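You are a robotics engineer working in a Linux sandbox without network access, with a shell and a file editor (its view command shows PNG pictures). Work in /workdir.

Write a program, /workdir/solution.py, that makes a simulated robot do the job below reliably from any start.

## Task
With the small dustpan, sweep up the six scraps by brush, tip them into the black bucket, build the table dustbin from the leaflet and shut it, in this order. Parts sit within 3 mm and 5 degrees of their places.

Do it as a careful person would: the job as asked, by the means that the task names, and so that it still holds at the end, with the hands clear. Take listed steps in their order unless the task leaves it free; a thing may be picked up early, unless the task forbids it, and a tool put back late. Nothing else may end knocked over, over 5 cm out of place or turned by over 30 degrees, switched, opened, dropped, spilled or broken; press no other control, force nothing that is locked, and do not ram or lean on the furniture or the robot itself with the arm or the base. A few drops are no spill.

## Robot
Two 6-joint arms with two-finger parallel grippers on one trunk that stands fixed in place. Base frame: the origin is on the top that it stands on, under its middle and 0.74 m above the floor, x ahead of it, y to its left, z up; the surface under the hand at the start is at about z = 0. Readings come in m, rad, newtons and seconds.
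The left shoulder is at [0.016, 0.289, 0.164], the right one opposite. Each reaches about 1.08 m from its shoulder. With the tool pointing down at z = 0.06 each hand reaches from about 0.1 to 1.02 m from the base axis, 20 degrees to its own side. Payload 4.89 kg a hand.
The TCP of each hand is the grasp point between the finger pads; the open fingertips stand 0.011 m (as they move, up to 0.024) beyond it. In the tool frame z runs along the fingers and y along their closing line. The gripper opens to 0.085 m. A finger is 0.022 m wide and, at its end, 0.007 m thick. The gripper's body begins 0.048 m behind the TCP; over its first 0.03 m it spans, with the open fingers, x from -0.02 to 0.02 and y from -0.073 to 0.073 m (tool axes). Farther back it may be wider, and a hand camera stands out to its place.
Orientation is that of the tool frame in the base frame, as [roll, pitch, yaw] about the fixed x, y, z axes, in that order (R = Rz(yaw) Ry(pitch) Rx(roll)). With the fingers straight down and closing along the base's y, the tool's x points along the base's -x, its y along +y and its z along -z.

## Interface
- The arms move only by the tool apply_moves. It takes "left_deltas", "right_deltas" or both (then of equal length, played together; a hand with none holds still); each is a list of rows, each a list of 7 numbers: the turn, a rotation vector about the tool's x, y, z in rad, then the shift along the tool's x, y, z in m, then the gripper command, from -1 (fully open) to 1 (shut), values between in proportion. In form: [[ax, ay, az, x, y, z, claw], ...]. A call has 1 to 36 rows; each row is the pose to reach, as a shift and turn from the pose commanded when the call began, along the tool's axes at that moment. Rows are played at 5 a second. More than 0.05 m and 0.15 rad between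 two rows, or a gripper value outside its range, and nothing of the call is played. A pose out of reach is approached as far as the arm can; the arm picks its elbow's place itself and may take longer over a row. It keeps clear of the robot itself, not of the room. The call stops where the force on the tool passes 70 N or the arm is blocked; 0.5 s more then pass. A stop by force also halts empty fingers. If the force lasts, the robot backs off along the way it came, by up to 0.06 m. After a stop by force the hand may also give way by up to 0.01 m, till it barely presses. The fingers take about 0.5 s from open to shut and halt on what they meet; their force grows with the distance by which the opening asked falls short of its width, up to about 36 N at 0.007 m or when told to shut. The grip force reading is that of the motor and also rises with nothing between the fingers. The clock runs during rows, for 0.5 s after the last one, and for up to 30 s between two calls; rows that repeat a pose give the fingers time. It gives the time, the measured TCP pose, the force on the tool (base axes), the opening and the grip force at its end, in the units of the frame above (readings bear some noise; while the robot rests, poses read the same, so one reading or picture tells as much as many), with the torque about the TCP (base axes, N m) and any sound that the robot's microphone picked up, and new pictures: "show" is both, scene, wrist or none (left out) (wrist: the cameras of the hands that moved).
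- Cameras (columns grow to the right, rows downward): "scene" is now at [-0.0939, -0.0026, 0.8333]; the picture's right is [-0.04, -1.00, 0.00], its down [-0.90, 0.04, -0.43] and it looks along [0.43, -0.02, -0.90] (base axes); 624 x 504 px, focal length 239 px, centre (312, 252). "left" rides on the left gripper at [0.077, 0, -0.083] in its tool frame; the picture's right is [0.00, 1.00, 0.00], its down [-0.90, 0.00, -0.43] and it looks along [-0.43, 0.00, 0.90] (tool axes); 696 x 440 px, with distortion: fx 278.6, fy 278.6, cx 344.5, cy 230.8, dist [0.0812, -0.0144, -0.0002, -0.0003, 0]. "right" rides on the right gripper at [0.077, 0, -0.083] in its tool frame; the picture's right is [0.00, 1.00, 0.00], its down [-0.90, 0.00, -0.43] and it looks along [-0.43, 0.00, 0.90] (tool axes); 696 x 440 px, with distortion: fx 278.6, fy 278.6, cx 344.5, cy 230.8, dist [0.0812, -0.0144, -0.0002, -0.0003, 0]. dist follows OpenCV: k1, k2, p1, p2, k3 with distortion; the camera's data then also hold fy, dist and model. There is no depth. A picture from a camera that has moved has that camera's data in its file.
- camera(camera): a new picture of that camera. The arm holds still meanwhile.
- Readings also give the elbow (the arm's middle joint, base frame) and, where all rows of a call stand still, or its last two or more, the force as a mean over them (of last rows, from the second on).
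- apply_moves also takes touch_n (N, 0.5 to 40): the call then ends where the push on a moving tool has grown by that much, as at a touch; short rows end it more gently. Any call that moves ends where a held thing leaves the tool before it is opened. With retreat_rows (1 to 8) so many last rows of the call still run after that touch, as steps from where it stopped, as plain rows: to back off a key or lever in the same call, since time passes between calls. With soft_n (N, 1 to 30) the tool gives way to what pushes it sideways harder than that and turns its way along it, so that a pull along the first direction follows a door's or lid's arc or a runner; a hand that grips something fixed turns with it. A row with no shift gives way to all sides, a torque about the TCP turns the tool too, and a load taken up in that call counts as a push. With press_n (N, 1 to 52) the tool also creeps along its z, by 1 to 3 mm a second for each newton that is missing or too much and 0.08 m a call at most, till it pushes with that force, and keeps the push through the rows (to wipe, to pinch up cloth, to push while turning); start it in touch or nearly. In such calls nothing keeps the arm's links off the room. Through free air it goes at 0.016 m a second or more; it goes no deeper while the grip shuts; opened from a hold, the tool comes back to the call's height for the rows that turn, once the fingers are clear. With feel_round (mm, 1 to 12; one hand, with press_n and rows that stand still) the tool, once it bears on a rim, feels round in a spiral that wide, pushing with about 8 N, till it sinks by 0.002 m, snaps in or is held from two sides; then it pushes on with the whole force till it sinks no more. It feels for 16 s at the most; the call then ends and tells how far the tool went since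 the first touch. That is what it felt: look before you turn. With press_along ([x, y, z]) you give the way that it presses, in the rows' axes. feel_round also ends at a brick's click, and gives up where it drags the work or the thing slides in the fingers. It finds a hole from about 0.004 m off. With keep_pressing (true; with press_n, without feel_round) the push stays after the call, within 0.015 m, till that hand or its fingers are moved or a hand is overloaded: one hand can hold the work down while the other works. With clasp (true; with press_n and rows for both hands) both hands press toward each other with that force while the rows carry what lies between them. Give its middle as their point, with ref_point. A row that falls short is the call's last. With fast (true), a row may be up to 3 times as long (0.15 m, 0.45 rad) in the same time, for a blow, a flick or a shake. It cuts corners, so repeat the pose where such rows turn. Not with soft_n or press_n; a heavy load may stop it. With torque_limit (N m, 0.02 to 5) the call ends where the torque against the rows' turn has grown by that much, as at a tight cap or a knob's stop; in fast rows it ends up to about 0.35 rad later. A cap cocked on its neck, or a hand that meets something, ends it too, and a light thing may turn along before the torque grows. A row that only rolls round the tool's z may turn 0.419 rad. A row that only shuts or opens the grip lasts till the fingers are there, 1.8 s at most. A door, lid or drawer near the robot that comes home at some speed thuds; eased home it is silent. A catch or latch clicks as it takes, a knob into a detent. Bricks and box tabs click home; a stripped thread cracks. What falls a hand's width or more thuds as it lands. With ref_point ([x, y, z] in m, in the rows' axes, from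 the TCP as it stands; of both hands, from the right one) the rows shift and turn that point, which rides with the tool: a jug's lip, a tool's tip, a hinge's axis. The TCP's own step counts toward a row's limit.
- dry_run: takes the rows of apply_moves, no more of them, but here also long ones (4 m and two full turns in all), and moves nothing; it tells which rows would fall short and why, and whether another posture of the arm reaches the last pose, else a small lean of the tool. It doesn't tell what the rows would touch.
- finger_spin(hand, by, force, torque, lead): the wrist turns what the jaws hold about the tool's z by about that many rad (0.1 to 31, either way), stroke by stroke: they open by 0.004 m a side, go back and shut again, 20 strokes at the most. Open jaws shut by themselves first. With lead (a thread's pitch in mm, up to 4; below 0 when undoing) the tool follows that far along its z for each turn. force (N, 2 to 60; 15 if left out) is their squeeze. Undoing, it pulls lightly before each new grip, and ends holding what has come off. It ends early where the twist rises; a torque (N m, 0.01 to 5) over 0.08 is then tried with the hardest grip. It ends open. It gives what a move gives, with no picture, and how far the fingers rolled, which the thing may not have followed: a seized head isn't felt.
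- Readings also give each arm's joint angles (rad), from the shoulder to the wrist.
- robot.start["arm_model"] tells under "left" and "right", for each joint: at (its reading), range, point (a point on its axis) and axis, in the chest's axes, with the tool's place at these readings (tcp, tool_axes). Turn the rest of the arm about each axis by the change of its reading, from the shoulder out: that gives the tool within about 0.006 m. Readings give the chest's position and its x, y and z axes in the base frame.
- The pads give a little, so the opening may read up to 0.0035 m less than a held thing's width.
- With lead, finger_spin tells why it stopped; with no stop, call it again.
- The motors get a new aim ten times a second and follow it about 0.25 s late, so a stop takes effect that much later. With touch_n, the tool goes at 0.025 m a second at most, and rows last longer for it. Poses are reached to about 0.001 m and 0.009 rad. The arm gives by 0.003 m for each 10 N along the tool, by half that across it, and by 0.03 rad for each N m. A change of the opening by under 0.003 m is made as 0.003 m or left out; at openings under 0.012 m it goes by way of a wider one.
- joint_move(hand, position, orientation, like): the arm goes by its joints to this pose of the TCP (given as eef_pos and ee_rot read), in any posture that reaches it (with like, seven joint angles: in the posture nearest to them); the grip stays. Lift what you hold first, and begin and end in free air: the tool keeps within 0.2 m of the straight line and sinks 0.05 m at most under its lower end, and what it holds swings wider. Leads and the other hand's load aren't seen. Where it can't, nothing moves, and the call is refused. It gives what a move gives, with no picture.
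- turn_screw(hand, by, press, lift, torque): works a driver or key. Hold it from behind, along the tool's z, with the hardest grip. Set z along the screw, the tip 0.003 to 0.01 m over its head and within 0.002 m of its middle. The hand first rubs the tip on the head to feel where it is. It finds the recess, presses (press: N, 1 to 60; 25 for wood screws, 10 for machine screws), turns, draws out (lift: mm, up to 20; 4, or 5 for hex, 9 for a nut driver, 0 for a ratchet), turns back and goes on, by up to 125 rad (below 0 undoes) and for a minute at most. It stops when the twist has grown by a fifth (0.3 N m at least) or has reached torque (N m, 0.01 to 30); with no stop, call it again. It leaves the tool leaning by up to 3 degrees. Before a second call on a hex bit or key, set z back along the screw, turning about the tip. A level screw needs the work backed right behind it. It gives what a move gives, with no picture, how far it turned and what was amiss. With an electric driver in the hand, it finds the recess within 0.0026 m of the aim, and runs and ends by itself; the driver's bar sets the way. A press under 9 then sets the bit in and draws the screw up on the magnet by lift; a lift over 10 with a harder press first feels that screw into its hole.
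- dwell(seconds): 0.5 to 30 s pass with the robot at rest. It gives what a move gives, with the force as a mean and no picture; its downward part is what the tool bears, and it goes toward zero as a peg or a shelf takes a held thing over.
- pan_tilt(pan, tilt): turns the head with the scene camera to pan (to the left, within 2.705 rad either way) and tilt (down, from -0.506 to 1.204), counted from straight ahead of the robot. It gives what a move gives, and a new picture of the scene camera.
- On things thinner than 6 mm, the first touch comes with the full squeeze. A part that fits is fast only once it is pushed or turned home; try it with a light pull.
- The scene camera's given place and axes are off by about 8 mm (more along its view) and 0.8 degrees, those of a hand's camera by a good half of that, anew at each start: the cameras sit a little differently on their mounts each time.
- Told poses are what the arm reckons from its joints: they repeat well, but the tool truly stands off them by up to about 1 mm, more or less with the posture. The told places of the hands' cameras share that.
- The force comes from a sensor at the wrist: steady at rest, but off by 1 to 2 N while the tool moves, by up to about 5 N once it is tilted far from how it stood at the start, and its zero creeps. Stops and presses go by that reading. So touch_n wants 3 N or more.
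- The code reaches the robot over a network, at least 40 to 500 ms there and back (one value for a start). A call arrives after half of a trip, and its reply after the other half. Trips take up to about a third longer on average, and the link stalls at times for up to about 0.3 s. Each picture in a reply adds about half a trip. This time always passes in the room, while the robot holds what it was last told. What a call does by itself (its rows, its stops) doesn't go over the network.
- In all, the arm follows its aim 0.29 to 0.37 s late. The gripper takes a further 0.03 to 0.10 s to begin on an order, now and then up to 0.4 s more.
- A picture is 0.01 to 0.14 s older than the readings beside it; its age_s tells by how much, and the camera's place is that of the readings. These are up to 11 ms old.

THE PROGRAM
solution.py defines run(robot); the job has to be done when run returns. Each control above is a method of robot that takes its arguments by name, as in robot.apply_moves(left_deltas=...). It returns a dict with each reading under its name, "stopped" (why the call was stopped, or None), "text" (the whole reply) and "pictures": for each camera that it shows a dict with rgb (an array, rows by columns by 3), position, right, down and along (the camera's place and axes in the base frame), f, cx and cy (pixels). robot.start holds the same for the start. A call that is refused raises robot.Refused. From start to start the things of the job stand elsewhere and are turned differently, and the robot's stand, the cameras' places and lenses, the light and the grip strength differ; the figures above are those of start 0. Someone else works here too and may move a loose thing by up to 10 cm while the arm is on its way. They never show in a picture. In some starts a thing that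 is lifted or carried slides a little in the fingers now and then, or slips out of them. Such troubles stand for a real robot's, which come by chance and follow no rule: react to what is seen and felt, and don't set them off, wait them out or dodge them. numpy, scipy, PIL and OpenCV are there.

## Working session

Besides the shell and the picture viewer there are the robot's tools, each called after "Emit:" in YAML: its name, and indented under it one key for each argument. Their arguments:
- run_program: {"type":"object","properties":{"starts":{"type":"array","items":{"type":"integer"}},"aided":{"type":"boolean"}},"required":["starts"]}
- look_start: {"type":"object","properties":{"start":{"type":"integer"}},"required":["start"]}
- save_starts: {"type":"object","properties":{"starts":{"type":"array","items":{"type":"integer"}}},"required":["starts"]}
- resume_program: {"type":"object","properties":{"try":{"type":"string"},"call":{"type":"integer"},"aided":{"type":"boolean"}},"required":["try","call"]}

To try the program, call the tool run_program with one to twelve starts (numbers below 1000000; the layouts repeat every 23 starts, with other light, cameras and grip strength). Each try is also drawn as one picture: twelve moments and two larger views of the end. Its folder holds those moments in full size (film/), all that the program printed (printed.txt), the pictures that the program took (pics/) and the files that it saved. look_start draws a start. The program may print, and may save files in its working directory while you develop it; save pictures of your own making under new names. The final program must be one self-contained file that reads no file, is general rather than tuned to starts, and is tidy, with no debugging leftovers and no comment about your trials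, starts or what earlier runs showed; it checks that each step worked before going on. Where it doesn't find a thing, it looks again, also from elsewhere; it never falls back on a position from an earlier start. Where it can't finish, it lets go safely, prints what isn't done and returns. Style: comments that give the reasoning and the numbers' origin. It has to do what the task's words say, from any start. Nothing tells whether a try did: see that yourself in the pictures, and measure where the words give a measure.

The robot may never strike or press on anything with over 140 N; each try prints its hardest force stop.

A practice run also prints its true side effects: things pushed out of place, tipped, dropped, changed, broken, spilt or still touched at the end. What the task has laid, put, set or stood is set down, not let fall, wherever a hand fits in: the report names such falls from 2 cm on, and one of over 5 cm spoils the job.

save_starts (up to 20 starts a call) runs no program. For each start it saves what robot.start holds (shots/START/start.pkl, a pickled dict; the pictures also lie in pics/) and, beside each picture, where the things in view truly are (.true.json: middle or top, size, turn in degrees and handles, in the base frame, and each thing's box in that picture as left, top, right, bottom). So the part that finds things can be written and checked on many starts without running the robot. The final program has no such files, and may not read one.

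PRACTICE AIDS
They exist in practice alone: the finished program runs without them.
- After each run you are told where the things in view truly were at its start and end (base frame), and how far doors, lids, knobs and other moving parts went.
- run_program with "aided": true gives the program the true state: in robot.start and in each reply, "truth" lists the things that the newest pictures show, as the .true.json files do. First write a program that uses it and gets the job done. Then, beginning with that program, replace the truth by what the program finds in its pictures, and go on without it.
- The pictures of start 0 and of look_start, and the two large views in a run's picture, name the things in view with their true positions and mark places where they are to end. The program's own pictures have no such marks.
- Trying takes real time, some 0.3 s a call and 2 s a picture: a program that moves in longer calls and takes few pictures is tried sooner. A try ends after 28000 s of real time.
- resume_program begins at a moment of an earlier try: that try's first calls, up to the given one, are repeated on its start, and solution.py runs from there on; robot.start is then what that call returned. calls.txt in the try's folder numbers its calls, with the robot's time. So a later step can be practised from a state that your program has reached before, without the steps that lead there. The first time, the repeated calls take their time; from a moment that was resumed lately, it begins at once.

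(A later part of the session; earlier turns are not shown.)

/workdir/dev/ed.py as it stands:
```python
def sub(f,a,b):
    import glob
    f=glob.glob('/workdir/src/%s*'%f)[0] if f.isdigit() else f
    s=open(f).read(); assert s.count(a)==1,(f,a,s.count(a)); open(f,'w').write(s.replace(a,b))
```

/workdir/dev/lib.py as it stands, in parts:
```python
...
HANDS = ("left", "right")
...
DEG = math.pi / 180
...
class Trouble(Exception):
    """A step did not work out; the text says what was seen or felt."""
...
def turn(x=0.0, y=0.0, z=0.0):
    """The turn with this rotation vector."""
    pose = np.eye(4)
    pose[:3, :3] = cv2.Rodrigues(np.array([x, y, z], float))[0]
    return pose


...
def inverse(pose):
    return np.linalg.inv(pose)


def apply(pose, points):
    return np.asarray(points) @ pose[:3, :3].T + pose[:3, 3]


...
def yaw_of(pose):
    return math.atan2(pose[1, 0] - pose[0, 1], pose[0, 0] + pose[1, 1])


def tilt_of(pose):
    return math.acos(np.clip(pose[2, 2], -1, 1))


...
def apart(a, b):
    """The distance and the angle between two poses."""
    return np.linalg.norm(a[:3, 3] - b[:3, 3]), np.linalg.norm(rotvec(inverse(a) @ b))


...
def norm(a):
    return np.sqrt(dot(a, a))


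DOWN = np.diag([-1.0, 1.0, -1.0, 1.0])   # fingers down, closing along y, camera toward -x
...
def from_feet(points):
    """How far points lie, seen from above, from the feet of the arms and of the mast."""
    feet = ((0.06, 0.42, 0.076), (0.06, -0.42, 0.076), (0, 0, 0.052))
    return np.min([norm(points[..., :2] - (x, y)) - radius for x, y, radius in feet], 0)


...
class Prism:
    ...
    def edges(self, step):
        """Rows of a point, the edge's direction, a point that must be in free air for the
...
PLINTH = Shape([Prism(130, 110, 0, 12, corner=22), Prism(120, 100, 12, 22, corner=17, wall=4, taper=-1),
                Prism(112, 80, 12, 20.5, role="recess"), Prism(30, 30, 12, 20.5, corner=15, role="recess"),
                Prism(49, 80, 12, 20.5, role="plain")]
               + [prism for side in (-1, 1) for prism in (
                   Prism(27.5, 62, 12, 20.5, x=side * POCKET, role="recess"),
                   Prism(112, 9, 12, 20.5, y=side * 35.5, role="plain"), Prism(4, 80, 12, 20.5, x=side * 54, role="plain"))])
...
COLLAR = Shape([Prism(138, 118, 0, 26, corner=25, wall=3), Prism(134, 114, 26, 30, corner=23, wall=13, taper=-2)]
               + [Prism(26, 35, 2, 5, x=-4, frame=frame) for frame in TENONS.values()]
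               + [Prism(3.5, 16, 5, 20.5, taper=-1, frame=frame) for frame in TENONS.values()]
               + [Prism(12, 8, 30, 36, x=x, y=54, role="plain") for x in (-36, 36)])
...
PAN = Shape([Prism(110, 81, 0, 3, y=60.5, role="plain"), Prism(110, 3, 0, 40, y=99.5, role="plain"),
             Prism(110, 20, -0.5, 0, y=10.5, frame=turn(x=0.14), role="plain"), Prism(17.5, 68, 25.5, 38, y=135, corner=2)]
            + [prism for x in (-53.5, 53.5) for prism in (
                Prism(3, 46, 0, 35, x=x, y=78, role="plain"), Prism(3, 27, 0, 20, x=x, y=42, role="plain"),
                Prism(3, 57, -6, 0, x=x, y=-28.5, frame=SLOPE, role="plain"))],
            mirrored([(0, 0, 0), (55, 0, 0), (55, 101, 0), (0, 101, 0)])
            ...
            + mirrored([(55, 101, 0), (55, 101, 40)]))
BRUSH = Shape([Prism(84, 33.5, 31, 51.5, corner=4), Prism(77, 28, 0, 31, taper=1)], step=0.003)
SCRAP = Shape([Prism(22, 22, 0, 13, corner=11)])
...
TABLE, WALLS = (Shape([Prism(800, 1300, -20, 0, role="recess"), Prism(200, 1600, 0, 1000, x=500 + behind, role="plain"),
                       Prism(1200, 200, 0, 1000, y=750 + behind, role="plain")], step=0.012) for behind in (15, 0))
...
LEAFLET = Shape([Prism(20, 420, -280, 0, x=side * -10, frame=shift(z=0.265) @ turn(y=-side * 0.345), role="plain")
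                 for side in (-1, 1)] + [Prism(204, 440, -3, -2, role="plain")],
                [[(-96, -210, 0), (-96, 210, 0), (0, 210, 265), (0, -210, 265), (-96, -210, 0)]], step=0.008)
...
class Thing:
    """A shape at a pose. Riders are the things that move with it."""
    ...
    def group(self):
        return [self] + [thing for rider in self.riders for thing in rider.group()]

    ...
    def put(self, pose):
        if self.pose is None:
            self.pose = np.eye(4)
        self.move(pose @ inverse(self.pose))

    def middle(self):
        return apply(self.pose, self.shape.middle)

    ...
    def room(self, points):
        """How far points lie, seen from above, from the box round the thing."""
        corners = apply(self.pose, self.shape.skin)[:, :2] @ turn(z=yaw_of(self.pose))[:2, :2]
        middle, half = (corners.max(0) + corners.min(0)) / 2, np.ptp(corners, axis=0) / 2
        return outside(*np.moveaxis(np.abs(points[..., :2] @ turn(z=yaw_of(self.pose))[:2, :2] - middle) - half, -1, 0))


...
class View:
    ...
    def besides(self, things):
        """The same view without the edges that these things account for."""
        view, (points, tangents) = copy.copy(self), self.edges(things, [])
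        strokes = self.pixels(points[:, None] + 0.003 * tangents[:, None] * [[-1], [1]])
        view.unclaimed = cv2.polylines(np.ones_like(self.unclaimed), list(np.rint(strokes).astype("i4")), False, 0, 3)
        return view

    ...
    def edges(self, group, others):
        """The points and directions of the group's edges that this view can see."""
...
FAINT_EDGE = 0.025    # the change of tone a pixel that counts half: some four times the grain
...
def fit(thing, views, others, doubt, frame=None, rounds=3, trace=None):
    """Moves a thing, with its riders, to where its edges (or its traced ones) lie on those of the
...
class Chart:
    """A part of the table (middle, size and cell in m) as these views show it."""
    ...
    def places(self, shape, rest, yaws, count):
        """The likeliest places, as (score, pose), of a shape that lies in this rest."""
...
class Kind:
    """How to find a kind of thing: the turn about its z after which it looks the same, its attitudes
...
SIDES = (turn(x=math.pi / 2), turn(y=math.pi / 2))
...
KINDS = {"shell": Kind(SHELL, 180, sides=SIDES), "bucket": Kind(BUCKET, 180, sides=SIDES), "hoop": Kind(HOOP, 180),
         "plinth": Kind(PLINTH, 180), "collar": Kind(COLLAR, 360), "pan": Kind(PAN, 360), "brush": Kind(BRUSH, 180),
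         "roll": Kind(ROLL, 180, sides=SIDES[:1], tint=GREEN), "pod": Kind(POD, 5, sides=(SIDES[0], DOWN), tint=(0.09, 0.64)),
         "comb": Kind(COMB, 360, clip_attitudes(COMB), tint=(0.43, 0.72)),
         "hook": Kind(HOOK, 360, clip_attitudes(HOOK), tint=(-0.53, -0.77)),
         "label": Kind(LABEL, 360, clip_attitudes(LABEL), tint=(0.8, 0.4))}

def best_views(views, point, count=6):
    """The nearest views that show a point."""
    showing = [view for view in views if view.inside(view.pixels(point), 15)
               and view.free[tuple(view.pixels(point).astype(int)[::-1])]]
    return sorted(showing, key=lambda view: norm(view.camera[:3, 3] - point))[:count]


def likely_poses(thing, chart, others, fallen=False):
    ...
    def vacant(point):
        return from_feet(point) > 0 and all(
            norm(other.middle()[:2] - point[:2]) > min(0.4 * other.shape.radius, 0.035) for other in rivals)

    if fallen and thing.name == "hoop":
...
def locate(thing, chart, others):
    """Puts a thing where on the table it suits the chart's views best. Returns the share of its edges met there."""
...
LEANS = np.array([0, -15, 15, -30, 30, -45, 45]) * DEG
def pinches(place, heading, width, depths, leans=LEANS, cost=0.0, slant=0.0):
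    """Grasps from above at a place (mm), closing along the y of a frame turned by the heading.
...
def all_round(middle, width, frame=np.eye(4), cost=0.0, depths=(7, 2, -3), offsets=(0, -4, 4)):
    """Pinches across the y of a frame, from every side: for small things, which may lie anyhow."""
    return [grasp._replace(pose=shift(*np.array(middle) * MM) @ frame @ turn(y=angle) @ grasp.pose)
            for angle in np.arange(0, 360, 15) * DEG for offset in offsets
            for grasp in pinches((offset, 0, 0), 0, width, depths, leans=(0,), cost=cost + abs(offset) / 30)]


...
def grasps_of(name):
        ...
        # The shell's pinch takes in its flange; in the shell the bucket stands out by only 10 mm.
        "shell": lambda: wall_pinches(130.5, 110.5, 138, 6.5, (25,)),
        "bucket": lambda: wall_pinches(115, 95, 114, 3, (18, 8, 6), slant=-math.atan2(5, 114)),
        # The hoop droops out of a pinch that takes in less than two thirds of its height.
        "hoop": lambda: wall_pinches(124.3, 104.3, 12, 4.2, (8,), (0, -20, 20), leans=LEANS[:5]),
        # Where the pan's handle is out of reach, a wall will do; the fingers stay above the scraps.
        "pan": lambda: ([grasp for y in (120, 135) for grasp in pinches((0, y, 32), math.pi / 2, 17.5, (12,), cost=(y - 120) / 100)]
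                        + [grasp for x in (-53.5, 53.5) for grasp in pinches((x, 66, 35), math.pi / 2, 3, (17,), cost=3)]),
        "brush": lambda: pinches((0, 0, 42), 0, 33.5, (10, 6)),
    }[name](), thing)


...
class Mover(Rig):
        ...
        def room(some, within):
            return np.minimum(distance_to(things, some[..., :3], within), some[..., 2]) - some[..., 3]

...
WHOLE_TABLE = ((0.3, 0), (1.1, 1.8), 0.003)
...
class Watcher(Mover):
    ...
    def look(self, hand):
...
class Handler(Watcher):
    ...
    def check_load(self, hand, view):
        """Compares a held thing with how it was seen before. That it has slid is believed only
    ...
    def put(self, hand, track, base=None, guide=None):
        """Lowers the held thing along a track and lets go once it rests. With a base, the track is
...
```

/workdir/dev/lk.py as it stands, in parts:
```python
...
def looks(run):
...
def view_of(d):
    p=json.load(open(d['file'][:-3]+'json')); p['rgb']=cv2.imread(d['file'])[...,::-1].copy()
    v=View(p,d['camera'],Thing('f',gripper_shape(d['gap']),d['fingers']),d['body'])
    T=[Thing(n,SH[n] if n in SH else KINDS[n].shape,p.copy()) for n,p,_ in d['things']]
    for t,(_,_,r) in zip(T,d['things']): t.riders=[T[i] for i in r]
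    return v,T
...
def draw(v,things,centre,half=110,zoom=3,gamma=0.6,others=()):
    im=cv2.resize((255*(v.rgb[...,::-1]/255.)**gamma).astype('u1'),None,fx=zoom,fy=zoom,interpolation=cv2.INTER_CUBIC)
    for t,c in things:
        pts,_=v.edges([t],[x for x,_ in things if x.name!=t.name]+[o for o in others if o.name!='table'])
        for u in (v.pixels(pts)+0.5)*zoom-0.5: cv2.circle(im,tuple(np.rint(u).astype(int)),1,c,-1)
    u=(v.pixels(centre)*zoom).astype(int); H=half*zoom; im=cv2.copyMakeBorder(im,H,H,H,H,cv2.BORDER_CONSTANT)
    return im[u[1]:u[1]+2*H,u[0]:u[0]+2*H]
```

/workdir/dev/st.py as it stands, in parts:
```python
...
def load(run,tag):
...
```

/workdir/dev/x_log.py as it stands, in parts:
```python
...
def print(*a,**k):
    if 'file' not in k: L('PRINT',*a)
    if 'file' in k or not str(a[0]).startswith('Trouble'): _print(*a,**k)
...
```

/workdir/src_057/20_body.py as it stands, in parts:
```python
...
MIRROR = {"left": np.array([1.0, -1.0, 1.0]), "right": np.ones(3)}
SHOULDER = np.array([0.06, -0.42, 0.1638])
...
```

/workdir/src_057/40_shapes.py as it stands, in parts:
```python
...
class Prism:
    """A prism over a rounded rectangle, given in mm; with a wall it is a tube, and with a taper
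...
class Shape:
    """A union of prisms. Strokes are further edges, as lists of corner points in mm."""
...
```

View /workdir/pics/t.png

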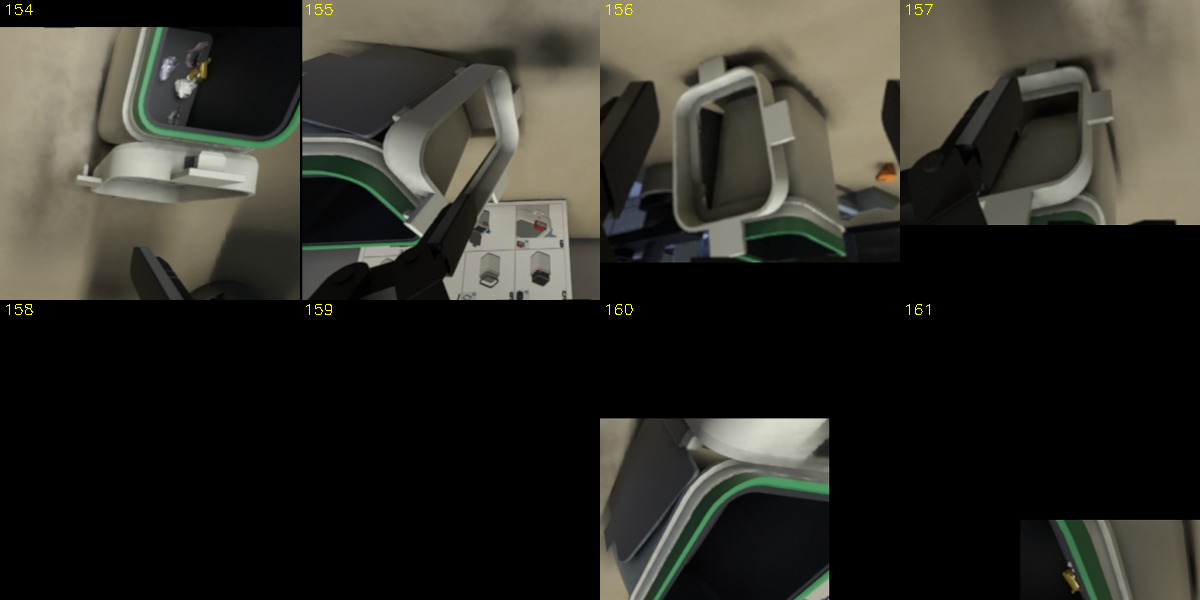

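```bash
cd /workdir; cp -r src src_058; cat dev/ed.py; cat > /tmp/e.py <<'E'
import sys; sys.path.insert(0,'/workdir/dev')
from ed import sub
sub('54','''    """A part of the table (middle, size and cell in m) as these views show it."""

    def __init__(self, views, middle, size, cell):''','''    """A part of the table (middle, size and cell in m) as these views show it. A faint edge counts half."""

    def __init__(self, views, middle, size, cell, faint=1.3 * FAINT_EDGE):''')
sub('54','self.views, self.cell = views, cell','self.views, self.cell, self.faint = views, cell, faint')
sub('54','(1.3 * FAINT_EDGE) ** 2','self.faint ** 2')
sub('62','''        self.table = Thing("table", WALLS, chart.places(TABLE, np.eye(4), np.arange(-6, 6.1, 0.5) * DEG, 1)[0][1])
        leaflet = Thing("leaflet", LEAFLET, chart.places(LEAFLET, np.eye(4), np.arange(-15, 16) * DEG, 1)[0][1])
''','''        leaflet = Thing("leaflet", LEAFLET, chart.places(LEAFLET, np.eye(4), np.arange(-15, 16) * DEG, 1)[0][1])
        # The table's edges are sharp, unlike the shade on the walls behind them. The robot and the leaflet stand on it.
        tables = Chart(chart.views, *WHOLE_TABLE, faint=0.12).places(TABLE, np.eye(4), np.arange(-6, 6.1, 0.5) * DEG, 30)
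        standing = np.array([leaflet.pose[:3, 3], *(SHOULDER * MIRROR[hand] for hand in HANDS)])
        _, pose = max(tables, key=lambda table: (np.abs(apply(inverse(table[1]), standing)[:, :2]) < (0.36, 0.6)).all())
        self.table = Thing("table", WALLS, pose)
''')
sub('62','''            except Trouble:
                options =''','''            except Trouble as trouble:
                if any(self.load.values()) and not isinstance(trouble, NoWay):      # the load may have fallen
                    raise
                options =''')
sub('64','''            del self.reserved[thing]
''','''            self.reserved.pop(thing, None)
''')
sub('70','''                self.check_load(hand, self.look(hand))
                tools = brush_poses''','''                self.check_load(hand, self.look(hand))
                # The pads take in 20 mm of the block, so a brush that keeps sliding has to be taken anew in time.
                if apart(self.hold[hand], inverse(self.grasp[hand].pose))[0] > 0.007:
                    raise Trouble("the brush has slid down in the fingers")
                tools = brush_poses''')
E
python3 /tmp/e.py; grep -n "SHOULDER =\|^FEET\|def from_feet" -A2 src/20_body.py; cat src/80_build.py
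```

```text
def sub(f,a,b):
    import glob
    f=glob.glob('/workdir/src/%s*'%f)[0] if f.isdigit() else f
    s=open(f).read(); assert s.count(a)==1,(f,a,s.count(a)); open(f,'w').write(s.replace(a,b))
8:SHOULDER = np.array([0.06, -0.42, 0.1638])
9-UPPER_ARM, FOREARM, SIDE_STEP, WRIST_LINK, HAND_LENGTH = 0.425, 0.392, 0.134, 0.1, 0.242
10-# Joint ranges less a reserve. The elbow is stopped by the upper arm at 2.78 rad, and both it
--
118:def from_feet(points):
119-    """How far points lie, seen from above, from the feet of the arms and of the mast."""
120-    feet = ((0.06, 0.42, 0.076), (0.06, -0.42, 0.076), (0, 0, 0.052))
# ---------------------------------------------------------------------------------------
# Building, in the order of the leaflet. Seats are poses in the plinth's frame, whose -y is
# the bin's front; the heights are those at which the parts come to rest.
# ---------------------------------------------------------------------------------------

FLOOR, LEDGE, SHELL_TOP, COLLAR_FOOT, CLIP_FOOT = 0.012, 0.046, 0.150, 0.140, 0.145
UNCLICKED = 0.001      # how much higher a part rests before it has clicked
COLLAR_TOP = COLLAR_FOOT + 0.03
# A part that is down in its seat is held to 3 mm by the seat's walls (bucket and hoop, once the collar
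# is on), and one that is not stands out by 8 mm or more. Pictures tell its place to some 2 mm.
SEAT_PLAY = 0.005
# The spots on which the two hands press for each click. A part clicks only under a straight
# push, and the clips sit outside the bin's foot, so that the other hand must hold it down.
PRESS = {"shell": [[(side * 0.0635, 0, SHELL_TOP + UNCLICKED) for side in (-1, 1)],
                   [(0, side * 0.0535, SHELL_TOP + UNCLICKED) for side in (-1, 1)]],
         "collar": [[(side * 0.0595, 0, COLLAR_TOP + UNCLICKED) for side in (-1, 1)]],
         "hook": [[(-0.081, 0, CLIP_FOOT + 0.023), (0.0595, 0, COLLAR_TOP)]],
         "comb": [[(0.081, 0, CLIP_FOOT + 0.023), (-0.0595, 0, COLLAR_TOP)]],
         "label": [[(side * 0.003, -0.074, CLIP_FOOT + 0.023), (side * 0.0595, 0.005, COLLAR_TOP)] for side in (-1, 1)]}
PUSHES = (5, 10, 15, 20, 25, 30)      # N a hand; the task gives 6 to 30 N for push fits


def finished_bin(site):
    """The outside of the finished bin, with its lid open, at this pose of the plinth."""
    collar, lid = Thing("collar", COLLAR, site @ shift(z=COLLAR_FOOT)), open_lid()
    lid.move(collar.pose)
    return [Thing("shell", SHELL, site @ shift(z=FLOOR)), collar, lid] + [
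        Thing(name, KINDS[name].shape, site @ shift(z=CLIP_FOOT) @ frame) for name, frame in TENONS.items()]


def lid_strokes(site):
    """Tool paths on which the front edge of the shut fingertips leads the lid down, 95 mm from
    its hinge. They begin behind the open lid and end on the shut one."""
    hinge = site @ shift(z=COLLAR_FOOT) @ HINGE
    spots = [apply(turn(x=-angle), (0, -0.095, 0.001)) + (0, 0.011, 0) for angle in np.linspace(108, 0, 19) * DEG]
    return [np.array([hinge @ shift(*spot) @ turn(y=lean) @ turn(z=side * math.pi / 2) @ DOWN @ shift(z=-tip_reach(0)) for spot in spots])
            for lean in np.array([0, -15, 15]) * DEG for side in (-1, 1)]


class Builder(Sweeper):
    """Builds the bin and shuts it."""

    def __init__(self, robot):
        super().__init__(robot)
        self.clicked = []

    def press_poses(self, name, site, things):
        """Poses in which the shut fingertips of both hands bear on a part's spots, or None. The hands
        lean apart by the same angle, so that their pushes cancel but for the downward part. To keep off
        the lid they may lean a little askew; the table's friction takes the twist of that."""
        best = (np.inf, None)
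        for spots, order, lean, skew in itertools.product(PRESS[name], (1, -1), np.array([12, 18, 25]) * DEG, (0, -0.2, 0.2)):
            spots, options = apply(site, spots)[::order], []
            for hand, spot, away in zip(HANDS, spots, spots - spots[::-1]):
                leaning = flat(*spot[:2], math.atan2(away[1], away[0]) + skew, spot[2]) @ turn(y=lean) @ DOWN
                poses = np.array([leaning @ turn(z=roll) @ shift(z=-tip_reach(0)) for roll in np.arange(4) * math.pi / 2])
                free = np.min([self.slack(hand, poses @ shift(z=-back), 0, things, WORK).min(1) for back in (0.008, 0.04)], 0) > 0
                # Shut, the fingertips are 22 by 14 mm; they bear best with their long side across the lean.
                options.append([(0.3 * (i % 2 == 0) + 0.05 * abs(joints(hand, poses)[0][i, 5]), poses[i], figure(hand, poses[i:i + 1], 0)[0])
                                for i in np.flatnonzero(free)])
            for left, right in itertools.product(*options):
                gap = ball_gaps(left[2], right[2])
                cost = left[0] + right[0] + 2 * lean + 5 * abs(skew) + 20 * max(0.07 - gap, 0)
                if gap > ARMS_APART + 0.003 and cost < best[0]:
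                    best = (cost, {"left": left[1], "right": right[1]})
        return best[1]

    def lid_stroke(self, site, things):
        """A hand and its path for shutting the lid, or None."""
        for path, hand in itertools.product(lid_strokes(site), HANDS):
            poses = np.concatenate([[shift(z=0.04) @ path[0]], path[:-1], [shift(z=0.05) @ path[-1]]])
            if self.slack(hand, poses, 0, [thing for thing in things if thing.name != "lid"], WORK).min() > 0:
                return hand, path
        return None

    def choose_site(self):
        """A pose for the plinth at which both hands can work on the bin, and the loose things that
        lie too near it. Best is the middle of the table, with the bin's front toward the robot."""
        plinth = self.named("plinth")
        outline = np.mgrid[-0.065:0.066:0.01, -0.055:0.056:0.01, 0:1].T.reshape(-1, 3)
        sites = [(-0.8, plinth.pose @ turn(z=flip)) for flip in FLIPS] + [
            (0, flat(x, y, yaw * DEG)) for x in np.arange(0.2, 0.39, 0.02) for y in np.arange(-0.12, 0.13, 0.02) for yaw in (-90, -70, -110)]
        ranked = []
        for cost, site in sites:
            # The parts that go on after the shell must still be within reach beside it.
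            near = [thing for thing in self.in_sight(plinth) if thing.room(apply(site, outline)).min()
                    < (0.05 if thing.name in TENONS else 0.008 if thing.name in ("roll", "pod", "lid") else 0.025)]
            near = [thing for thing in near if thing.name != "lid"]
            # The shoulders swing 0.22 m round the arms' columns, at the height of the bin.
            between = all(norm(site[:2, 3] - (SHOULDER * MIRROR[hand])[:2]) > 0.35 for hand in HANDS)
            if between and all(thing.loose for thing in near):
                cost += 4 * norm(site[:2, 3] - (0.29, 0)) + 0.8 * wrap(yaw_of(site) + math.pi / 2) ** 2
                ranked.append((cost + sum(0.6 + 3 * thing.shape.radius for thing in near), site, near))
        for _, site, near in sorted(ranked, key=lambda entry: entry[0])[:60]:
            fixed = [thing for thing in self.things if not thing.loose and thing.name != "lid"]
            whole = finished_bin(site)
            if self.lid_stroke(site, fixed + whole) and all(
                    self.press_poses(name, site, fixed + (whole[:1] if name == "shell" else whole)) for name in PRESS):
                return site, near
        raise NoWay("there is no place at which both hands can build the bin")

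    def lay_plinth(self):
        self.catch_up()
        plinth = self.named("plinth")
        site, near = self.choose_site()
        self.reserved["bin"] = [Thing("site", Shape([Prism(200, 180, 0, 150)]), site)]
        for thing in near:
            self.put_aside(thing)
        if not same_place("plinth", plinth.pose, site, 0.005, 0.1):
            self.bring(plinth, [lowering(site @ turn(z=flip)) for flip in FLIPS])
        plinth.pose = min((plinth.pose @ turn(z=flip) for flip in FLIPS), key=lambda pose: apart(pose, site)[1])
        plinth.loose = False

    def seat(self, thing, seats, entry, shorts=(0,), guide=None):
        """Puts a part on the bin, at any of its seats, and sees that it lies there. It meets its seat
        at the entry height; where the fingers have no room it is let go one of the shorts above it."""
        plinth = self.named("plinth")

        def tracks():
            return [lowering(plinth.pose @ shift(z=short) @ seat, entry - short, 100 * short) for seat in seats for short in shorts]

        def once(whim):
            self.stand_up(thing)
            if self.named("bucket") in self.toppled:      # it may have spilled the scraps
                self.sweep()
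            # A part that slipped out just over its seat may have dropped into it. After the bucket's long fall that won't do.
            for seat in seats if thing.name != "bucket" else ():
                if same_place(thing.name, thing.pose, plinth.pose @ seat, SEAT_PLAY, 5 * DEG) and self.sits(thing, seat):
                    return
            planned = tracks()
            way = self.take(thing, planned, whim)
            chosen, self.heard = [track is way.track for track in planned].index(True), ""
            self.put(way.hand, tracks()[chosen], plinth, guide and self.named(guide))
            if not self.sits(thing, seats[chosen // len(shorts)], way.hand):
                raise Trouble(f"the {thing.name} does not sit in its place")

        if thing.loose:
            self.heard = ""
            self.persist(once, 6)
            plinth.riders.append(thing)
            thing.loose = False

    def sits(self, thing, seat, hand=None):
        """Whether a part lies in its seat, as seen from three sides; the first may be that
        of the hand which let it go. The same pictures fix the bin's pose anew."""
        plinth, tilt = self.named("plinth"), min(0.004 / thing.shape.radius, 0.15)
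        thing.put(plinth.pose @ seat)
        views = [self.look(hand)] if hand else []
        views += self.look_at(thing.middle(), 0.2, 3 - len(views))
        self.missing = [other for other in self.missing if other not in (thing, plinth)]
        if not self.follow_up(plinth, views, ON_TABLE):
            self.lose(plinth)
        fits = []
        for doubt in ((0.002, 0.002, 0, 0, 0, tilt / 2), (0.004, 0.004, 0.004, tilt, tilt, tilt)):
            thing.put(plinth.pose @ seat)
            fits.append((fit(thing, views, self.in_sight(), doubt)[0], thing.pose.copy()))
        # That it lies askew is believed only if that suits the pictures clearly better.
        share, pose = fits[int(fits[1][0] > fits[0][0] + 0.15)]
        thing.put(pose)
        if share < THERE:
            self.lose(thing)
        if thing in self.missing or not same_place(thing.name, thing.pose, plinth.pose @ seat, SEAT_PLAY, 5 * DEG):
            return False
        if thing.name in PRESS:      # these have no play, so their seat is known better than a picture tells
            thing.put(plinth.pose @ seat)
        return True

    def press(self, name):
        """Presses on a part's spots with both hands, harder step by step, until it clicks."""
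        poses = self.press_poses(name, self.named("plinth").pose, self.things)
        if not poses:
            raise NoWay(f"the hands have no room to press the {name}")
        first, second = RANDOM.permutation(HANDS)
        for hand in (first, second):
            self.grip(hand, 0)
            self.travel(hand, poses[hand] @ shift(z=-0.04), then=[poses[hand]], other_stays=hand == second)
        for hand in HANDS:
            self.feel(hand, poses[hand] @ shift(z=-0.005), force=3)
        try:
            for push in PUSHES:
                self.send({hand: np.tile(np.eye(4), (8, 1, 1)) for hand in HANDS}, press_n=push)
                if "snap" in self.heard:
                    break
        finally:
            # Both let go together, or the one that stayed might tip the bin.
            self.send({hand: np.array([shift(z=-back) for back in (0.004, 0.012, 0.025, 0.045)]) for hand in HANDS})

    def click(self, thing):
        def once(_):
            if "snap" not in self.heard:
                self.press(thing.name)
            if "snap" not in self.heard:
                self.follow_up(self.named("plinth"), self.look_at(thing.middle(), 0.25), ON_TABLE)
                raise Trouble(f"the {thing.name} does not click")
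        if thing in self.clicked:
            return
        self.persist(once, 3)
        self.clicked.append(thing)
        thing.move(shift(z=-UNCLICKED))
        if "pop" in self.heard and thing.name != "shell":
            # A joint below has come apart; a push on the collar shuts both that there are.
            self.heard = ""
            self.press("collar")

    def lay_rolls(self):
        # The right pocket is filled first, with the roll that lies farther right, or with the one that is in it already.
        rolls = sorted((thing for thing in self.things if thing.name == "roll"), key=lambda roll: (roll.loose, roll.middle()[1]))
        places = sorted((-POCKET * MM, POCKET * MM), key=lambda x: apply(self.named("plinth").pose, (x, 0, 0))[1])
        for roll, x in zip(rolls, places):
            self.seat(roll, [flat(x, 0, flip, FLOOR + 0.0125) @ turn(y=rolled) @ shift(z=-0.0125)
                             for flip in FLIPS for rolled in np.array([0, -30, 30]) * DEG], 0.01, (0, 0.004))

    def lay_pod(self):
        self.seat(self.named("pod"), [flat(0, 0, yaw, FLOOR) for yaw in np.arange(0, 360, 30) * DEG], 0.01)

    def fit_shell(self):
        self.seat(self.named("shell"), [flat(0, 0, flip, FLOOR + UNCLICKED) for flip in FLIPS], 0.01)
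        self.click(self.named("shell"))

    def hang_bucket(self):
        self.seat(self.named("bucket"), [flat(0, 0, flip, LEDGE) for flip in FLIPS], SHELL_TOP - LEDGE)

    def lay_hoop(self):
        # The inner finger would meet the bucket's rim, 2 mm below the hoop's top, before the hoop is down.
        self.seat(self.named("hoop"), [flat(0, 0, flip, SHELL_TOP) for flip in FLIPS], 0.01, (0.0075, 0.0085), guide="bucket")

    def fit_collar(self):
        self.seat(self.named("collar"), [shift(z=COLLAR_FOOT + UNCLICKED)], 0.021, guide="hoop")
        self.click(self.named("collar"))

    def fit_clip(self, name):
        self.seat(self.named(name), [shift(z=CLIP_FOOT + UNCLICKED) @ TENONS[name]], 0.015, (0.0015, 0.004))
        self.click(self.named(name))

    def shut_lid(self, whim):
        plinth, lid = self.named("plinth"), self.named("lid")
        if not self.follow_up(plinth, self.look_at(lid.pose[:3, 3], 0.28), ON_TABLE):
            self.find(plinth)
        stroke = self.lid_stroke(plinth.pose, self.things)
        if not stroke:
            raise NoWay("no hand has room to shut the lid")
        hand, path = stroke
        self.grip(hand, 0)
        self.travel(hand, shift(z=0.04) @ path[0], then=path)
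        self.feel(hand, path[0])
        self.play(hand, lines(path[:-1], 0.005), touch_n=10)
        self.feel(hand, shift(z=-0.003) @ path[-1], 0.002, 4 + 8 * whim)
        self.glide(hand, shift(z=0.06) @ self.pose(hand))
        # Of all its angles, the lid is taken to stand at the one that suits the pictures best.
        hinge = self.named("collar").pose @ HINGE
        lid.put(hinge)
        views, fits = self.look_at(lid.middle(), 0.25, 2, (50,)), []
        for angle in np.arange(0, 100, 8) * DEG:
            lid.put(hinge @ turn(x=-angle))
            fits.append((fit(lid, views, self.in_sight(), (0.001, 0.001, 0.001, 0.05, 0, 0), hinge)[0], lid.pose.copy()))
        lid.put(max(fits, key=lambda entry: entry[0])[1])
        if apart(lid.pose, hinge)[1] > 4 * DEG:
            raise Trouble("the lid still stands open")
```

```bash
cd /workdir; cat > /tmp/e.py <<'E'
import sys; sys.path.insert(0,'/workdir/dev')
from ed import sub
sub('41','BRUSH = Shape([Prism(84, 33.5, 31, 51.5, corner=4), Prism(77, 28, 0, 31, taper=1)], step=0.003)',
 'BRUSH = Shape([Prism(84, 33.5, 31, 51.5, corner=4), Prism(77, 26, 51.5, 54.5, corner=4, role="plain"),\n               Prism(77, 28, 0, 31, taper=1)], step=0.003)')
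sub('54','''         "plinth": Kind(PLINTH, 180), "collar": Kind(COLLAR, 360), "pan": Kind(PAN, 360), "brush": Kind(BRUSH, 180),
''','''         "plinth": Kind(PLINTH, 180),
         # The collar can lie on its open lid, or stand on that and a tenon.
         "collar": Kind(COLLAR, 360, sides=(turn(x=-87 * DEG), turn(y=106 * DEG), turn(y=-106 * DEG))),
         "pan": Kind(PAN, 360), "brush": Kind(BRUSH, 180, sides=(*SIDES, DOWN)),
''')
sub('54','''        return from_feet(point) > 0 and all(
            norm(other.middle()[:2] - point[:2]) > min(0.4 * other.shape.radius, 0.035) for other in rivals)
''','''        return from_feet(point) > 0 and all(other.room(point) > 0 for other in others if other.name == "leaflet") and all(
            norm(other.middle()[:2] - point[:2]) > min(0.4 * other.shape.radius, 0.035) for other in rivals)
''')
sub('56','''        "brush": lambda: pinches((0, 0, 42), 0, 33.5, (10, 6)),
''','''        # On its back the brush is taken from the bristles' side, and on its side between back and bristles.
        "brush": lambda: (pinches((0, 0, 42), 0, 33.5, (10, 6)) + pinches((0, 0, 38), 0, 33.5, (3,), LEANS[3:] + math.pi, 1)
                          + all_round((0, 0, 27), 52, across_z, 1, (5,), (0,))),
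''')
E
python3 /tmp/e.py; python3 build.py dev/x_log.py; cat dev/fallv.py dev/st.py; cat src/40_shapes.py | sed -n 45,113p
```

```text
2857 lines
# fallv.py RUN name pic0 pic1 x y : offline search for a fallen thing
from lk import *
import time,lib
def test(run,name,a,b,x,y,show=True):
    LK=looks(run); vs=[view_of(LK[k])[0] for k in range(a,b+1)]; T=view_of(LK[b])[1]
    t=[q for q in T if q.name==name][0]; oth=[q for q in T if q not in t.group() and q.name not in('table',) and not (q.name=='scrap' and '056' in run)]
    for q in T:
        if q.riders and q.name=='plinth':
            for g in q.group(): g.loose=False
    ch=Chart([v.besides(oth) for v in vs],(x/1000,y/1000),0.5,0.003)
    def rep(w,s,t0):
        m=true_mid(LK[b],t); print(run,name,w,round(s,2),f'{time.time()-t0:.0f}s','y%.0f t%.0f'%(yaw_of(t.pose)/DEG,tilt_of(t.pose)/DEG),m and (np.round((m['centre']-t.middle())*1000),m['yaw'],m['tilt']))
    t0=time.time(); rep('plain',locate(t,ch,oth),t0)
    t0=time.time(); rep('fallen',locate_fallen(t,ch,oth,[]),t0)
    if show: cv2.imwrite('/workdir/pics/t.png',np.hstack([draw(v,[(t,(0,0,255))],t.middle(),110,1,others=oth) for v in vs]))
if __name__=='__main__':
    for c in sys.argv[1:]:
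        r,n,*k=c.split(','); test(r,n,*map(int,k))
# a Builder in the state of a recorded look
from lk import *
import fake
def state(run,pic,snap=None):
    LK=looks(run); d=LK[pic]; v,T=view_of(d); r=fake.Robot(0); j=Builder(r); j.things=T; j.table=j.named('table')
    for t in j.named('plinth').group()*bool(j.named('plinth').riders): t.loose=False
    for h in HANDS:
        p=next((LK[k]['fingers'] for k in sorted(LK,reverse=True) if k<=pic and LK[k]['hand']==h and k==pic),WAITING[h])
        r.r[h+'_eef_pos']=p[:3,3]; r.r[h+'_ee_rot']=Rotation.from_matrix(p[:3,:3]).as_euler('xyz')
    j.reading=r.r; return j,v,d

def load(run,tag):
    import lib
    f=glob.glob(f'/workdir/runs/{run}/at{tag}*.pkl')[0]; d=pickle.load(open(f,'rb'))
    T=[Thing(n,getattr(lib,s) if s else Shape([Prism(200,180,0,150)]),p) for n,s,p,_,_ in d['T']]
    def dec(x):
        if not isinstance(x,tuple): return x
        if x[0]=='@T': return T[x[1]]
        if x[0]=='@N': return getattr(lib,x[1])(*map(dec,x[2]))
        if x[0]=='@L': return (list if x[1]=='list' else tuple)(map(dec,x[2]))
        return {dec(a):dec(b) for a,b in x[1]}
    for t,(_,_,_,loose,r) in zip(T,d['T']): t.loose=loose; t.riders=dec(r)
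    r=fake.Robot(0); j=fake.Job(r,0); vars(j).update(dec(d['job'])); r.r=j.reading; j.true=np.array([t.pose[:3,3] for t in j.scraps()]).reshape(-1,3)
    for h in HANDS: r.width[h]=j.gap(h) if j.load[h] else 0
    return j,d['name'],dec(d['a']),dec(d['k'])
        for inset, out in ((0, 1), (self.wall, -1))[:2 if self.wall else 1]:
            for end in (1,) if self.role == "recess" else (1, -1):
                points, normals = self.outline(inset + self.taper * (end < 0), step)
                rim = points + end * self.half[2] * UP
                free = rim + (MM * UP if self.role == "recess" else 0.7 * MM * out * normals - 0.3 * MM * end * UP)
                rows.append(np.hstack([rim, np.cross(UP, normals), free, 0 * rim]))
        rounded = self.corner > 2 * MM
        for angle in np.arange(4, 360, 8) * DEG if rounded else np.arange(45, 360, 90) * DEG:
            normal = np.array([math.cos(angle), math.sin(angle), 0])
            top = np.sign(normal) * (self.half - self.corner) + self.corner * normal + self.half[2] * UP
            rise = 2 * self.half[2] * UP + self.taper * normal
            facing = rounded * np.cross(np.cross(UP, normal), rise) / norm(rise)
            for part in spread(2 * self.half[2], step) if self.role != "recess" else ():
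                point = top - part * rise
                rows.append(np.concatenate([point, rise / norm(rise), point + 0.7 * MM * normal, facing])[None])
        rows = np.concatenate(rows).reshape(-1, 4, 3) @ self.frame[:3, :3].T
        rows[:, ::2] += self.frame[:3, 3]
        return rows


def spread(length, step):
    """Even fractions along a length, about a step apart."""
    count = round(length / step)
    return (np.arange(count) + 0.5) / max(count, 1)


class Shape:
    """A union of prisms. Strokes are further edges, as lists of corner points in mm."""

    def __init__(self, prisms, strokes=(), step=0.004):
        solids = [prism for prism in prisms if prism.role != "recess"]
        into = inverse(np.array([prism.frame for prism in solids]))
        self.axes = into[:, :3, :3].transpose(2, 1, 0).reshape(3, -1).astype("f4")
        self.origins = into[:, :3, 3].T.astype("f4")
        self.half = np.array([prism.half for prism in solids], "f4").T
        self.corner = np.array([prism.corner for prism in solids], "f4")
        self.wall = np.array([prism.wall or 9.0 for prism in solids], "f4")
        self.slope = np.array([prism.taper / prism.half[2] / 2 for prism in solids], "f4")
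        self.footprints = [prism.skin(min(2 * step, 0.012)) for prism in solids]
        rows = [prism.edges(step) for prism in prisms if prism.role != "plain"]
        for stroke in strokes:
            for a, b in itertools.pairwise(np.array(stroke, float) * MM):
                rows += [[(a + t * (b - a), (b - a) / norm(b - a), UP, 0 * UP)] for t in spread(norm(b - a), step)]
        rows = np.concatenate(rows) if rows else np.zeros((0, 4, 3))
        self.points, self.tangents, _, self.normals = rows[self.distance(rows[:, 2]) > 0].transpose(1, 0, 2)
        self.skin = np.concatenate(self.footprints)
        both = np.concatenate([self.skin, self.points])
        self.low, self.high = both.min(0), both.max(0)
        self.middle = (self.low + self.high) / 2
        self.radius = norm(both - self.middle).max() + 0.003

    def distance(self, points):
        """Signed distance of points, given in the shape's frame."""
        local = (points.astype("f4") @ self.axes).reshape(len(points), 3, len(self.wall)) + self.origins
        x, y, z = (np.abs(local) - self.half).transpose(1, 0, 2)
        inset = self.slope * np.clip(self.half[2] - local[:, 2], 0, 2 * self.half[2])
        across = outside(x + self.corner, y + self.corner) - self.corner + inset
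        return outside(np.maximum(across, -self.wall - across), z).min(1)


def outside(a, b):
    """Signed distance from the corner a <= 0, b <= 0."""
    return np.sqrt(np.maximum(a, 0) ** 2 + np.maximum(b, 0) ** 2) + np.minimum(np.maximum(a, b), 0)


def mirrored(stroke):
    return [stroke, [(-x, y, z) for x, y, z in stroke]]
```

```bash
cd /workdir/dev; export OMP_NUM_THREADS=1; (python3 fallv.py 058_start29,collar,154,157,290,150 > /tmp/o1 2>&1 &) ; cat > /tmp/a.py <<'E'
import sys; sys.path.insert(0,'/workdir/dev')
from lk import *
OLD=Shape([Prism(84, 33.5, 31, 51.5, corner=4), Prism(77, 28, 0, 31, taper=1)], step=0.003)
for n in range(24,36):
    L=looks('058_start%d'%n); V=[view_of(L[k])[0] for k in sorted(L)[:12]]; T=view_of(L[sorted(L)[13]])[1]
    b=[t for t in T if t.name=='brush'][0]; oth=[t for t in T if t is not b and t.name!='table']; o=[]
    for sh in (OLD,BRUSH):
        t=Thing('brush',sh,b.pose.copy()); s,c=fit(t,best_views(V,t.middle()),oth,(0.004,0.004,0,0,0,0.1)); o.append('%.2f/%d %s'%(s,c,np.round((t.pose-b.pose)[:2,3]*1000,1)))
    print(n,o)
E
python3 /tmp/a.py; sleep 20; cat /tmp/o1
```

```text
24 ['0.71/934 [ 0. -0.]', '0.71/934 [ 0. -0.]']
25 ['0.67/964 [0. 0.]', '0.67/964 [0. 0.]']
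26 ['0.73/970 [ 0. -0.]', '0.73/970 [0. 0.]']
27 ['0.57/488 [-0.4 -0.2]', '0.57/487 [-0.4 -0.3]']
28 ['0.69/781 [0. 0.]', '0.69/780 [0. 0.]']
29 ['0.73/853 [ 0.1 -0. ]', '0.73/853 [ 0.1 -0. ]']
30 ['0.53/512 [ 0. -0.]', '0.52/512 [ 0. -0.]']
31 ['0.62/747 [ 0. -0.]', '0.62/747 [ 0. -0.]']
32 ['0.62/530 [-0.  0.]', '0.62/530 [-0.  0.]']
33 ['0.52/528 [ 0. -0.]', '0.52/528 [ 0.  -0.1]']
34 ['0.65/969 [-0. -0.]', '0.65/969 [ 0. -0.]']
35 ['0.60/752 [ 0. -0.]', '0.60/752 [-0.  0.]']
058_start29 collar plain 0.5 2s y-127 t7 (array([164., 207.,  69.]), -83.0, 107)
058_start29 collar fallen 0.44 22s y51 t77 (array([145.,  83.,   9.]), -83.0, 107)
Traceback (most recent call last):
  File "/workdir/dev/fallv.py", line 18, in <module>
    r,n,*k=c.split(','); test(r,n,*map(int,k))
                         ~~~~^^^^^^^^^^^^^^^^^
  File "/workdir/dev/fallv.py", line 15, in test
    if show: cv2.imwrite('/workdir/pics/t.png',np.hstack([draw(v,[(t,(0,0,255))],t.middle(),110,1,others=oth) for v in vs]))
                                               ~~~~~~~~~^^^^^^^^^^^^^^^^^^^^^^^^^^^^^^^^^^^^^^^^^^^^^^^^^^^^^^^^^^^^^^^^^^^
ValueError: all the input array dimensions except for the concatenation axis must match exactly, but along dimension 0, the array at index 0 has size 220 and the array at index 1 has size 0
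```

```bash
cd /workdir/dev; export OMP_NUM_THREADS=1; cat > /tmp/a.py <<'E'
import sys; sys.path.insert(0,'/workdir/dev')
from lk import *
LK=looks('058_start29'); vs=[view_of(LK[k])[0] for k in range(154,158)]; T=view_of(LK[157])[1]
t=[q for q in T if q.name=='collar'][0]; oth=[q for q in T if q not in t.group() and q.name!='table']
for g in [q for q in T if q.name=='plinth'][0].group(): g.loose=False
print([x for x in LK[156]['truth'] if 'lid' in x['name']])
ch=Chart([v.besides(oth) for v in vs],(.29,.15),0.5,0.003)
rows=[]
def show(w):
    print(w,fit(t,best_views(ch.views,t.middle()),oth,(1e-4,)*6,rounds=1),t.middle().round(3),round(yaw_of(t.pose)/DEG),round(tilt_of(t.pose)/DEG),len(best_views(ch.views,t.middle())))
    rows.append(np.hstack([cv2.resize(draw(v,[(g,(0,0,255)) for g in t.group()],np.array([.25,.13,.08]),170,2,others=oth),(340,340)) for v in vs]))
locate(t,ch,oth); show('plain')
best=[]
for rest in KINDS['collar'].falls[9::9]:
    for yaws in np.arange(0,360,5).reshape(2,36)*DEG:
        for s,p in ch.places(COLLAR,rest,yaws,3):
            if norm(apply(p,COLLAR.middle)[:2]-(.29,.19))<0.04: best.append((s,p)); print(round(s,3),apply(p,COLLAR.middle).round(3),p[:3,2].round(2))
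for s,p in best:
    t.put(p); fit(t,vs,oth,np.repeat([0.005,0.08],3)); fit(t,vs,oth,np.repeat([0.005,0.08],3)); show('cand')
cv2.imwrite('/workdir/pics/t.png',np.vstack(rows[:4]))
E
python3 /tmp/a.py
```

```text
[{'name': 'lid collar', 'centre': [0.287, 0.197, 0.085], 'size': [0.186, 0.145, 0.036], 'yaw': -83.0, 'tilt': 107, 'foot_top_z': [-0.011, 0.181]}, {'name': 'table bin lid', 'centre': [0.218, 0.131, 0.068], 'handles': [[0.212, 0.07, 0.049]], 'moves': 'turns', 'axis': [-0.04, 0.29, -0.96], 'pivot': [0.222, 0.182, 0.083], 'now': 96.0, 'shut_open': [0.0, 96.0]}]
plain (np.float64(0.5570049912676046), 201) [ 0.123 -0.01   0.016] -127 7 1
0.234 [0.272 0.204 0.073] [-0.09  0.99  0.05]
0.25 [0.269 0.222 0.073] [ 0.09 -0.99  0.05]
0.456 [0.263 0.198 0.086] [-0.   -0.96 -0.28]
0.46 [0.29  0.198 0.086] [-0.   -0.96 -0.28]
cand (np.float64(0.16850037941089996), 1562) [0.269 0.218 0.076] 9 86 3
cand (np.float64(0.18622501087293777), 1582) [0.263 0.224 0.078] -178 90 3
cand (np.float64(0.3617365551795011), 1609) [0.263 0.196 0.084] -90 108 3
cand (np.float64(0.4012357868715817), 1945) [0.289 0.196 0.084] 90 108 4
```

View /workdir/pics/t.png

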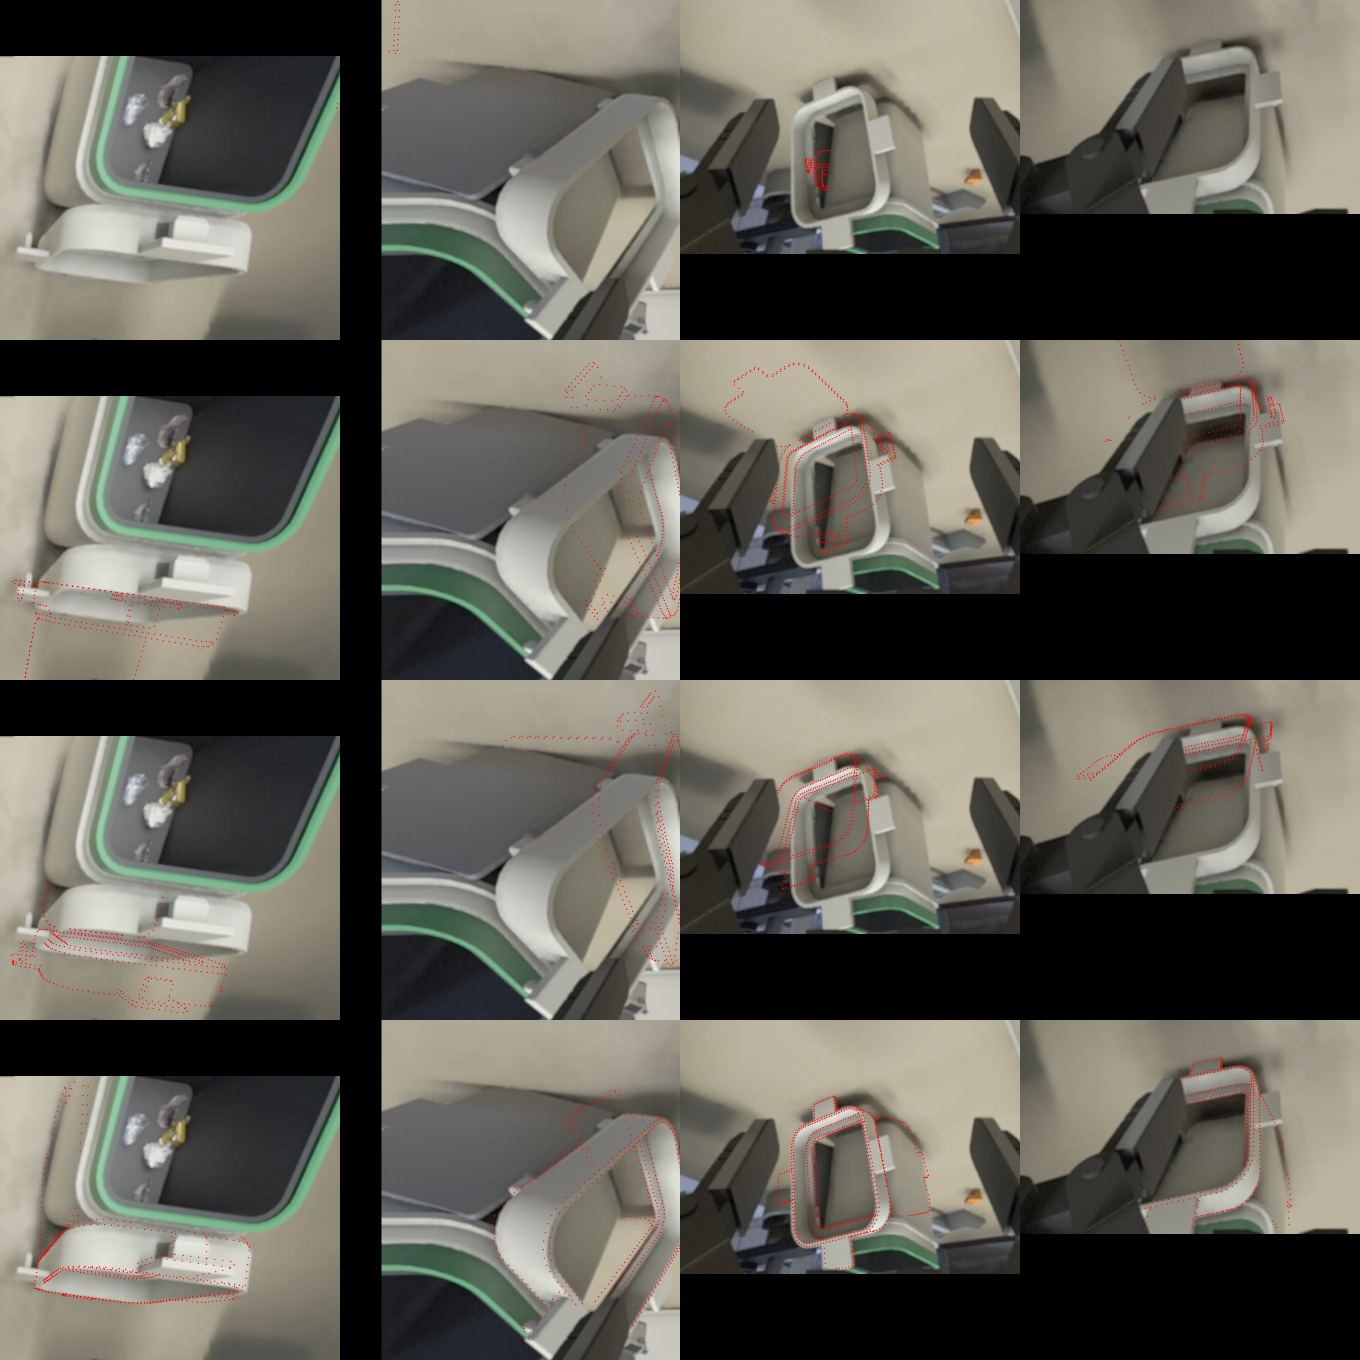

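```bash
cd /workdir/dev; export OMP_NUM_THREADS=1; cat > /tmp/a.py <<'E'
import sys; sys.path.insert(0,'/workdir/dev')
from lk import *
R=collections.defaultdict(list)
for n in range(24,36):
    L=looks('058_start%d'%n); V=[view_of(L[k])[0] for k in sorted(L)[:12]]; T=view_of(L[sorted(L)[13]])[1]
    for t in T:
        if t.name in KINDS:
            c=[len(v.edges(t.group(),[o for o in T if o is not t and o.name!='table'])[0]) for v in best_views(V,t.middle())]
            R[t.name].append((sum(c),max(c)))
for k,v in R.items():
    v=np.array(v); sh=KINDS[k].shape; N=(norm(sh.normals)<1e-6).sum()
    print(k,len(sh.points),N,'sum/N min %.2f med %.2f'%(v[:,0].min()/N,np.median(v[:,0])/N),'one view %.2f'%(np.median(v[:,1])/N))
E
python3 /tmp/a.py
```

```text
shell 1644 564 sum/N min 2.57 med 3.23 one view 0.65
bucket 1049 194 sum/N min 1.71 med 3.46 one view 1.03
hoop 559 424 sum/N min 3.58 med 4.11 one view 0.76
plinth 1045 820 sum/N min 2.90 med 4.35 one view 0.77
collar 1443 1128 sum/N min 0.55 med 1.91 one view 0.59
pan 468 468 sum/N min 0.63 med 2.74 one view 0.75
brush 641 326 sum/N min 1.49 med 2.35 one view 0.56
roll 2050 160 sum/N min 3.27 med 6.42 one view 1.17
pod 583 88 sum/N min 1.38 med 5.41 one view 1.00
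comb 420 420 sum/N min 0.66 med 3.55 one view 0.67
hook 304 304 sum/N min 1.28 med 3.61 one view 0.66
label 238 238 sum/N min 2.94 med 3.96 one view 0.76
```

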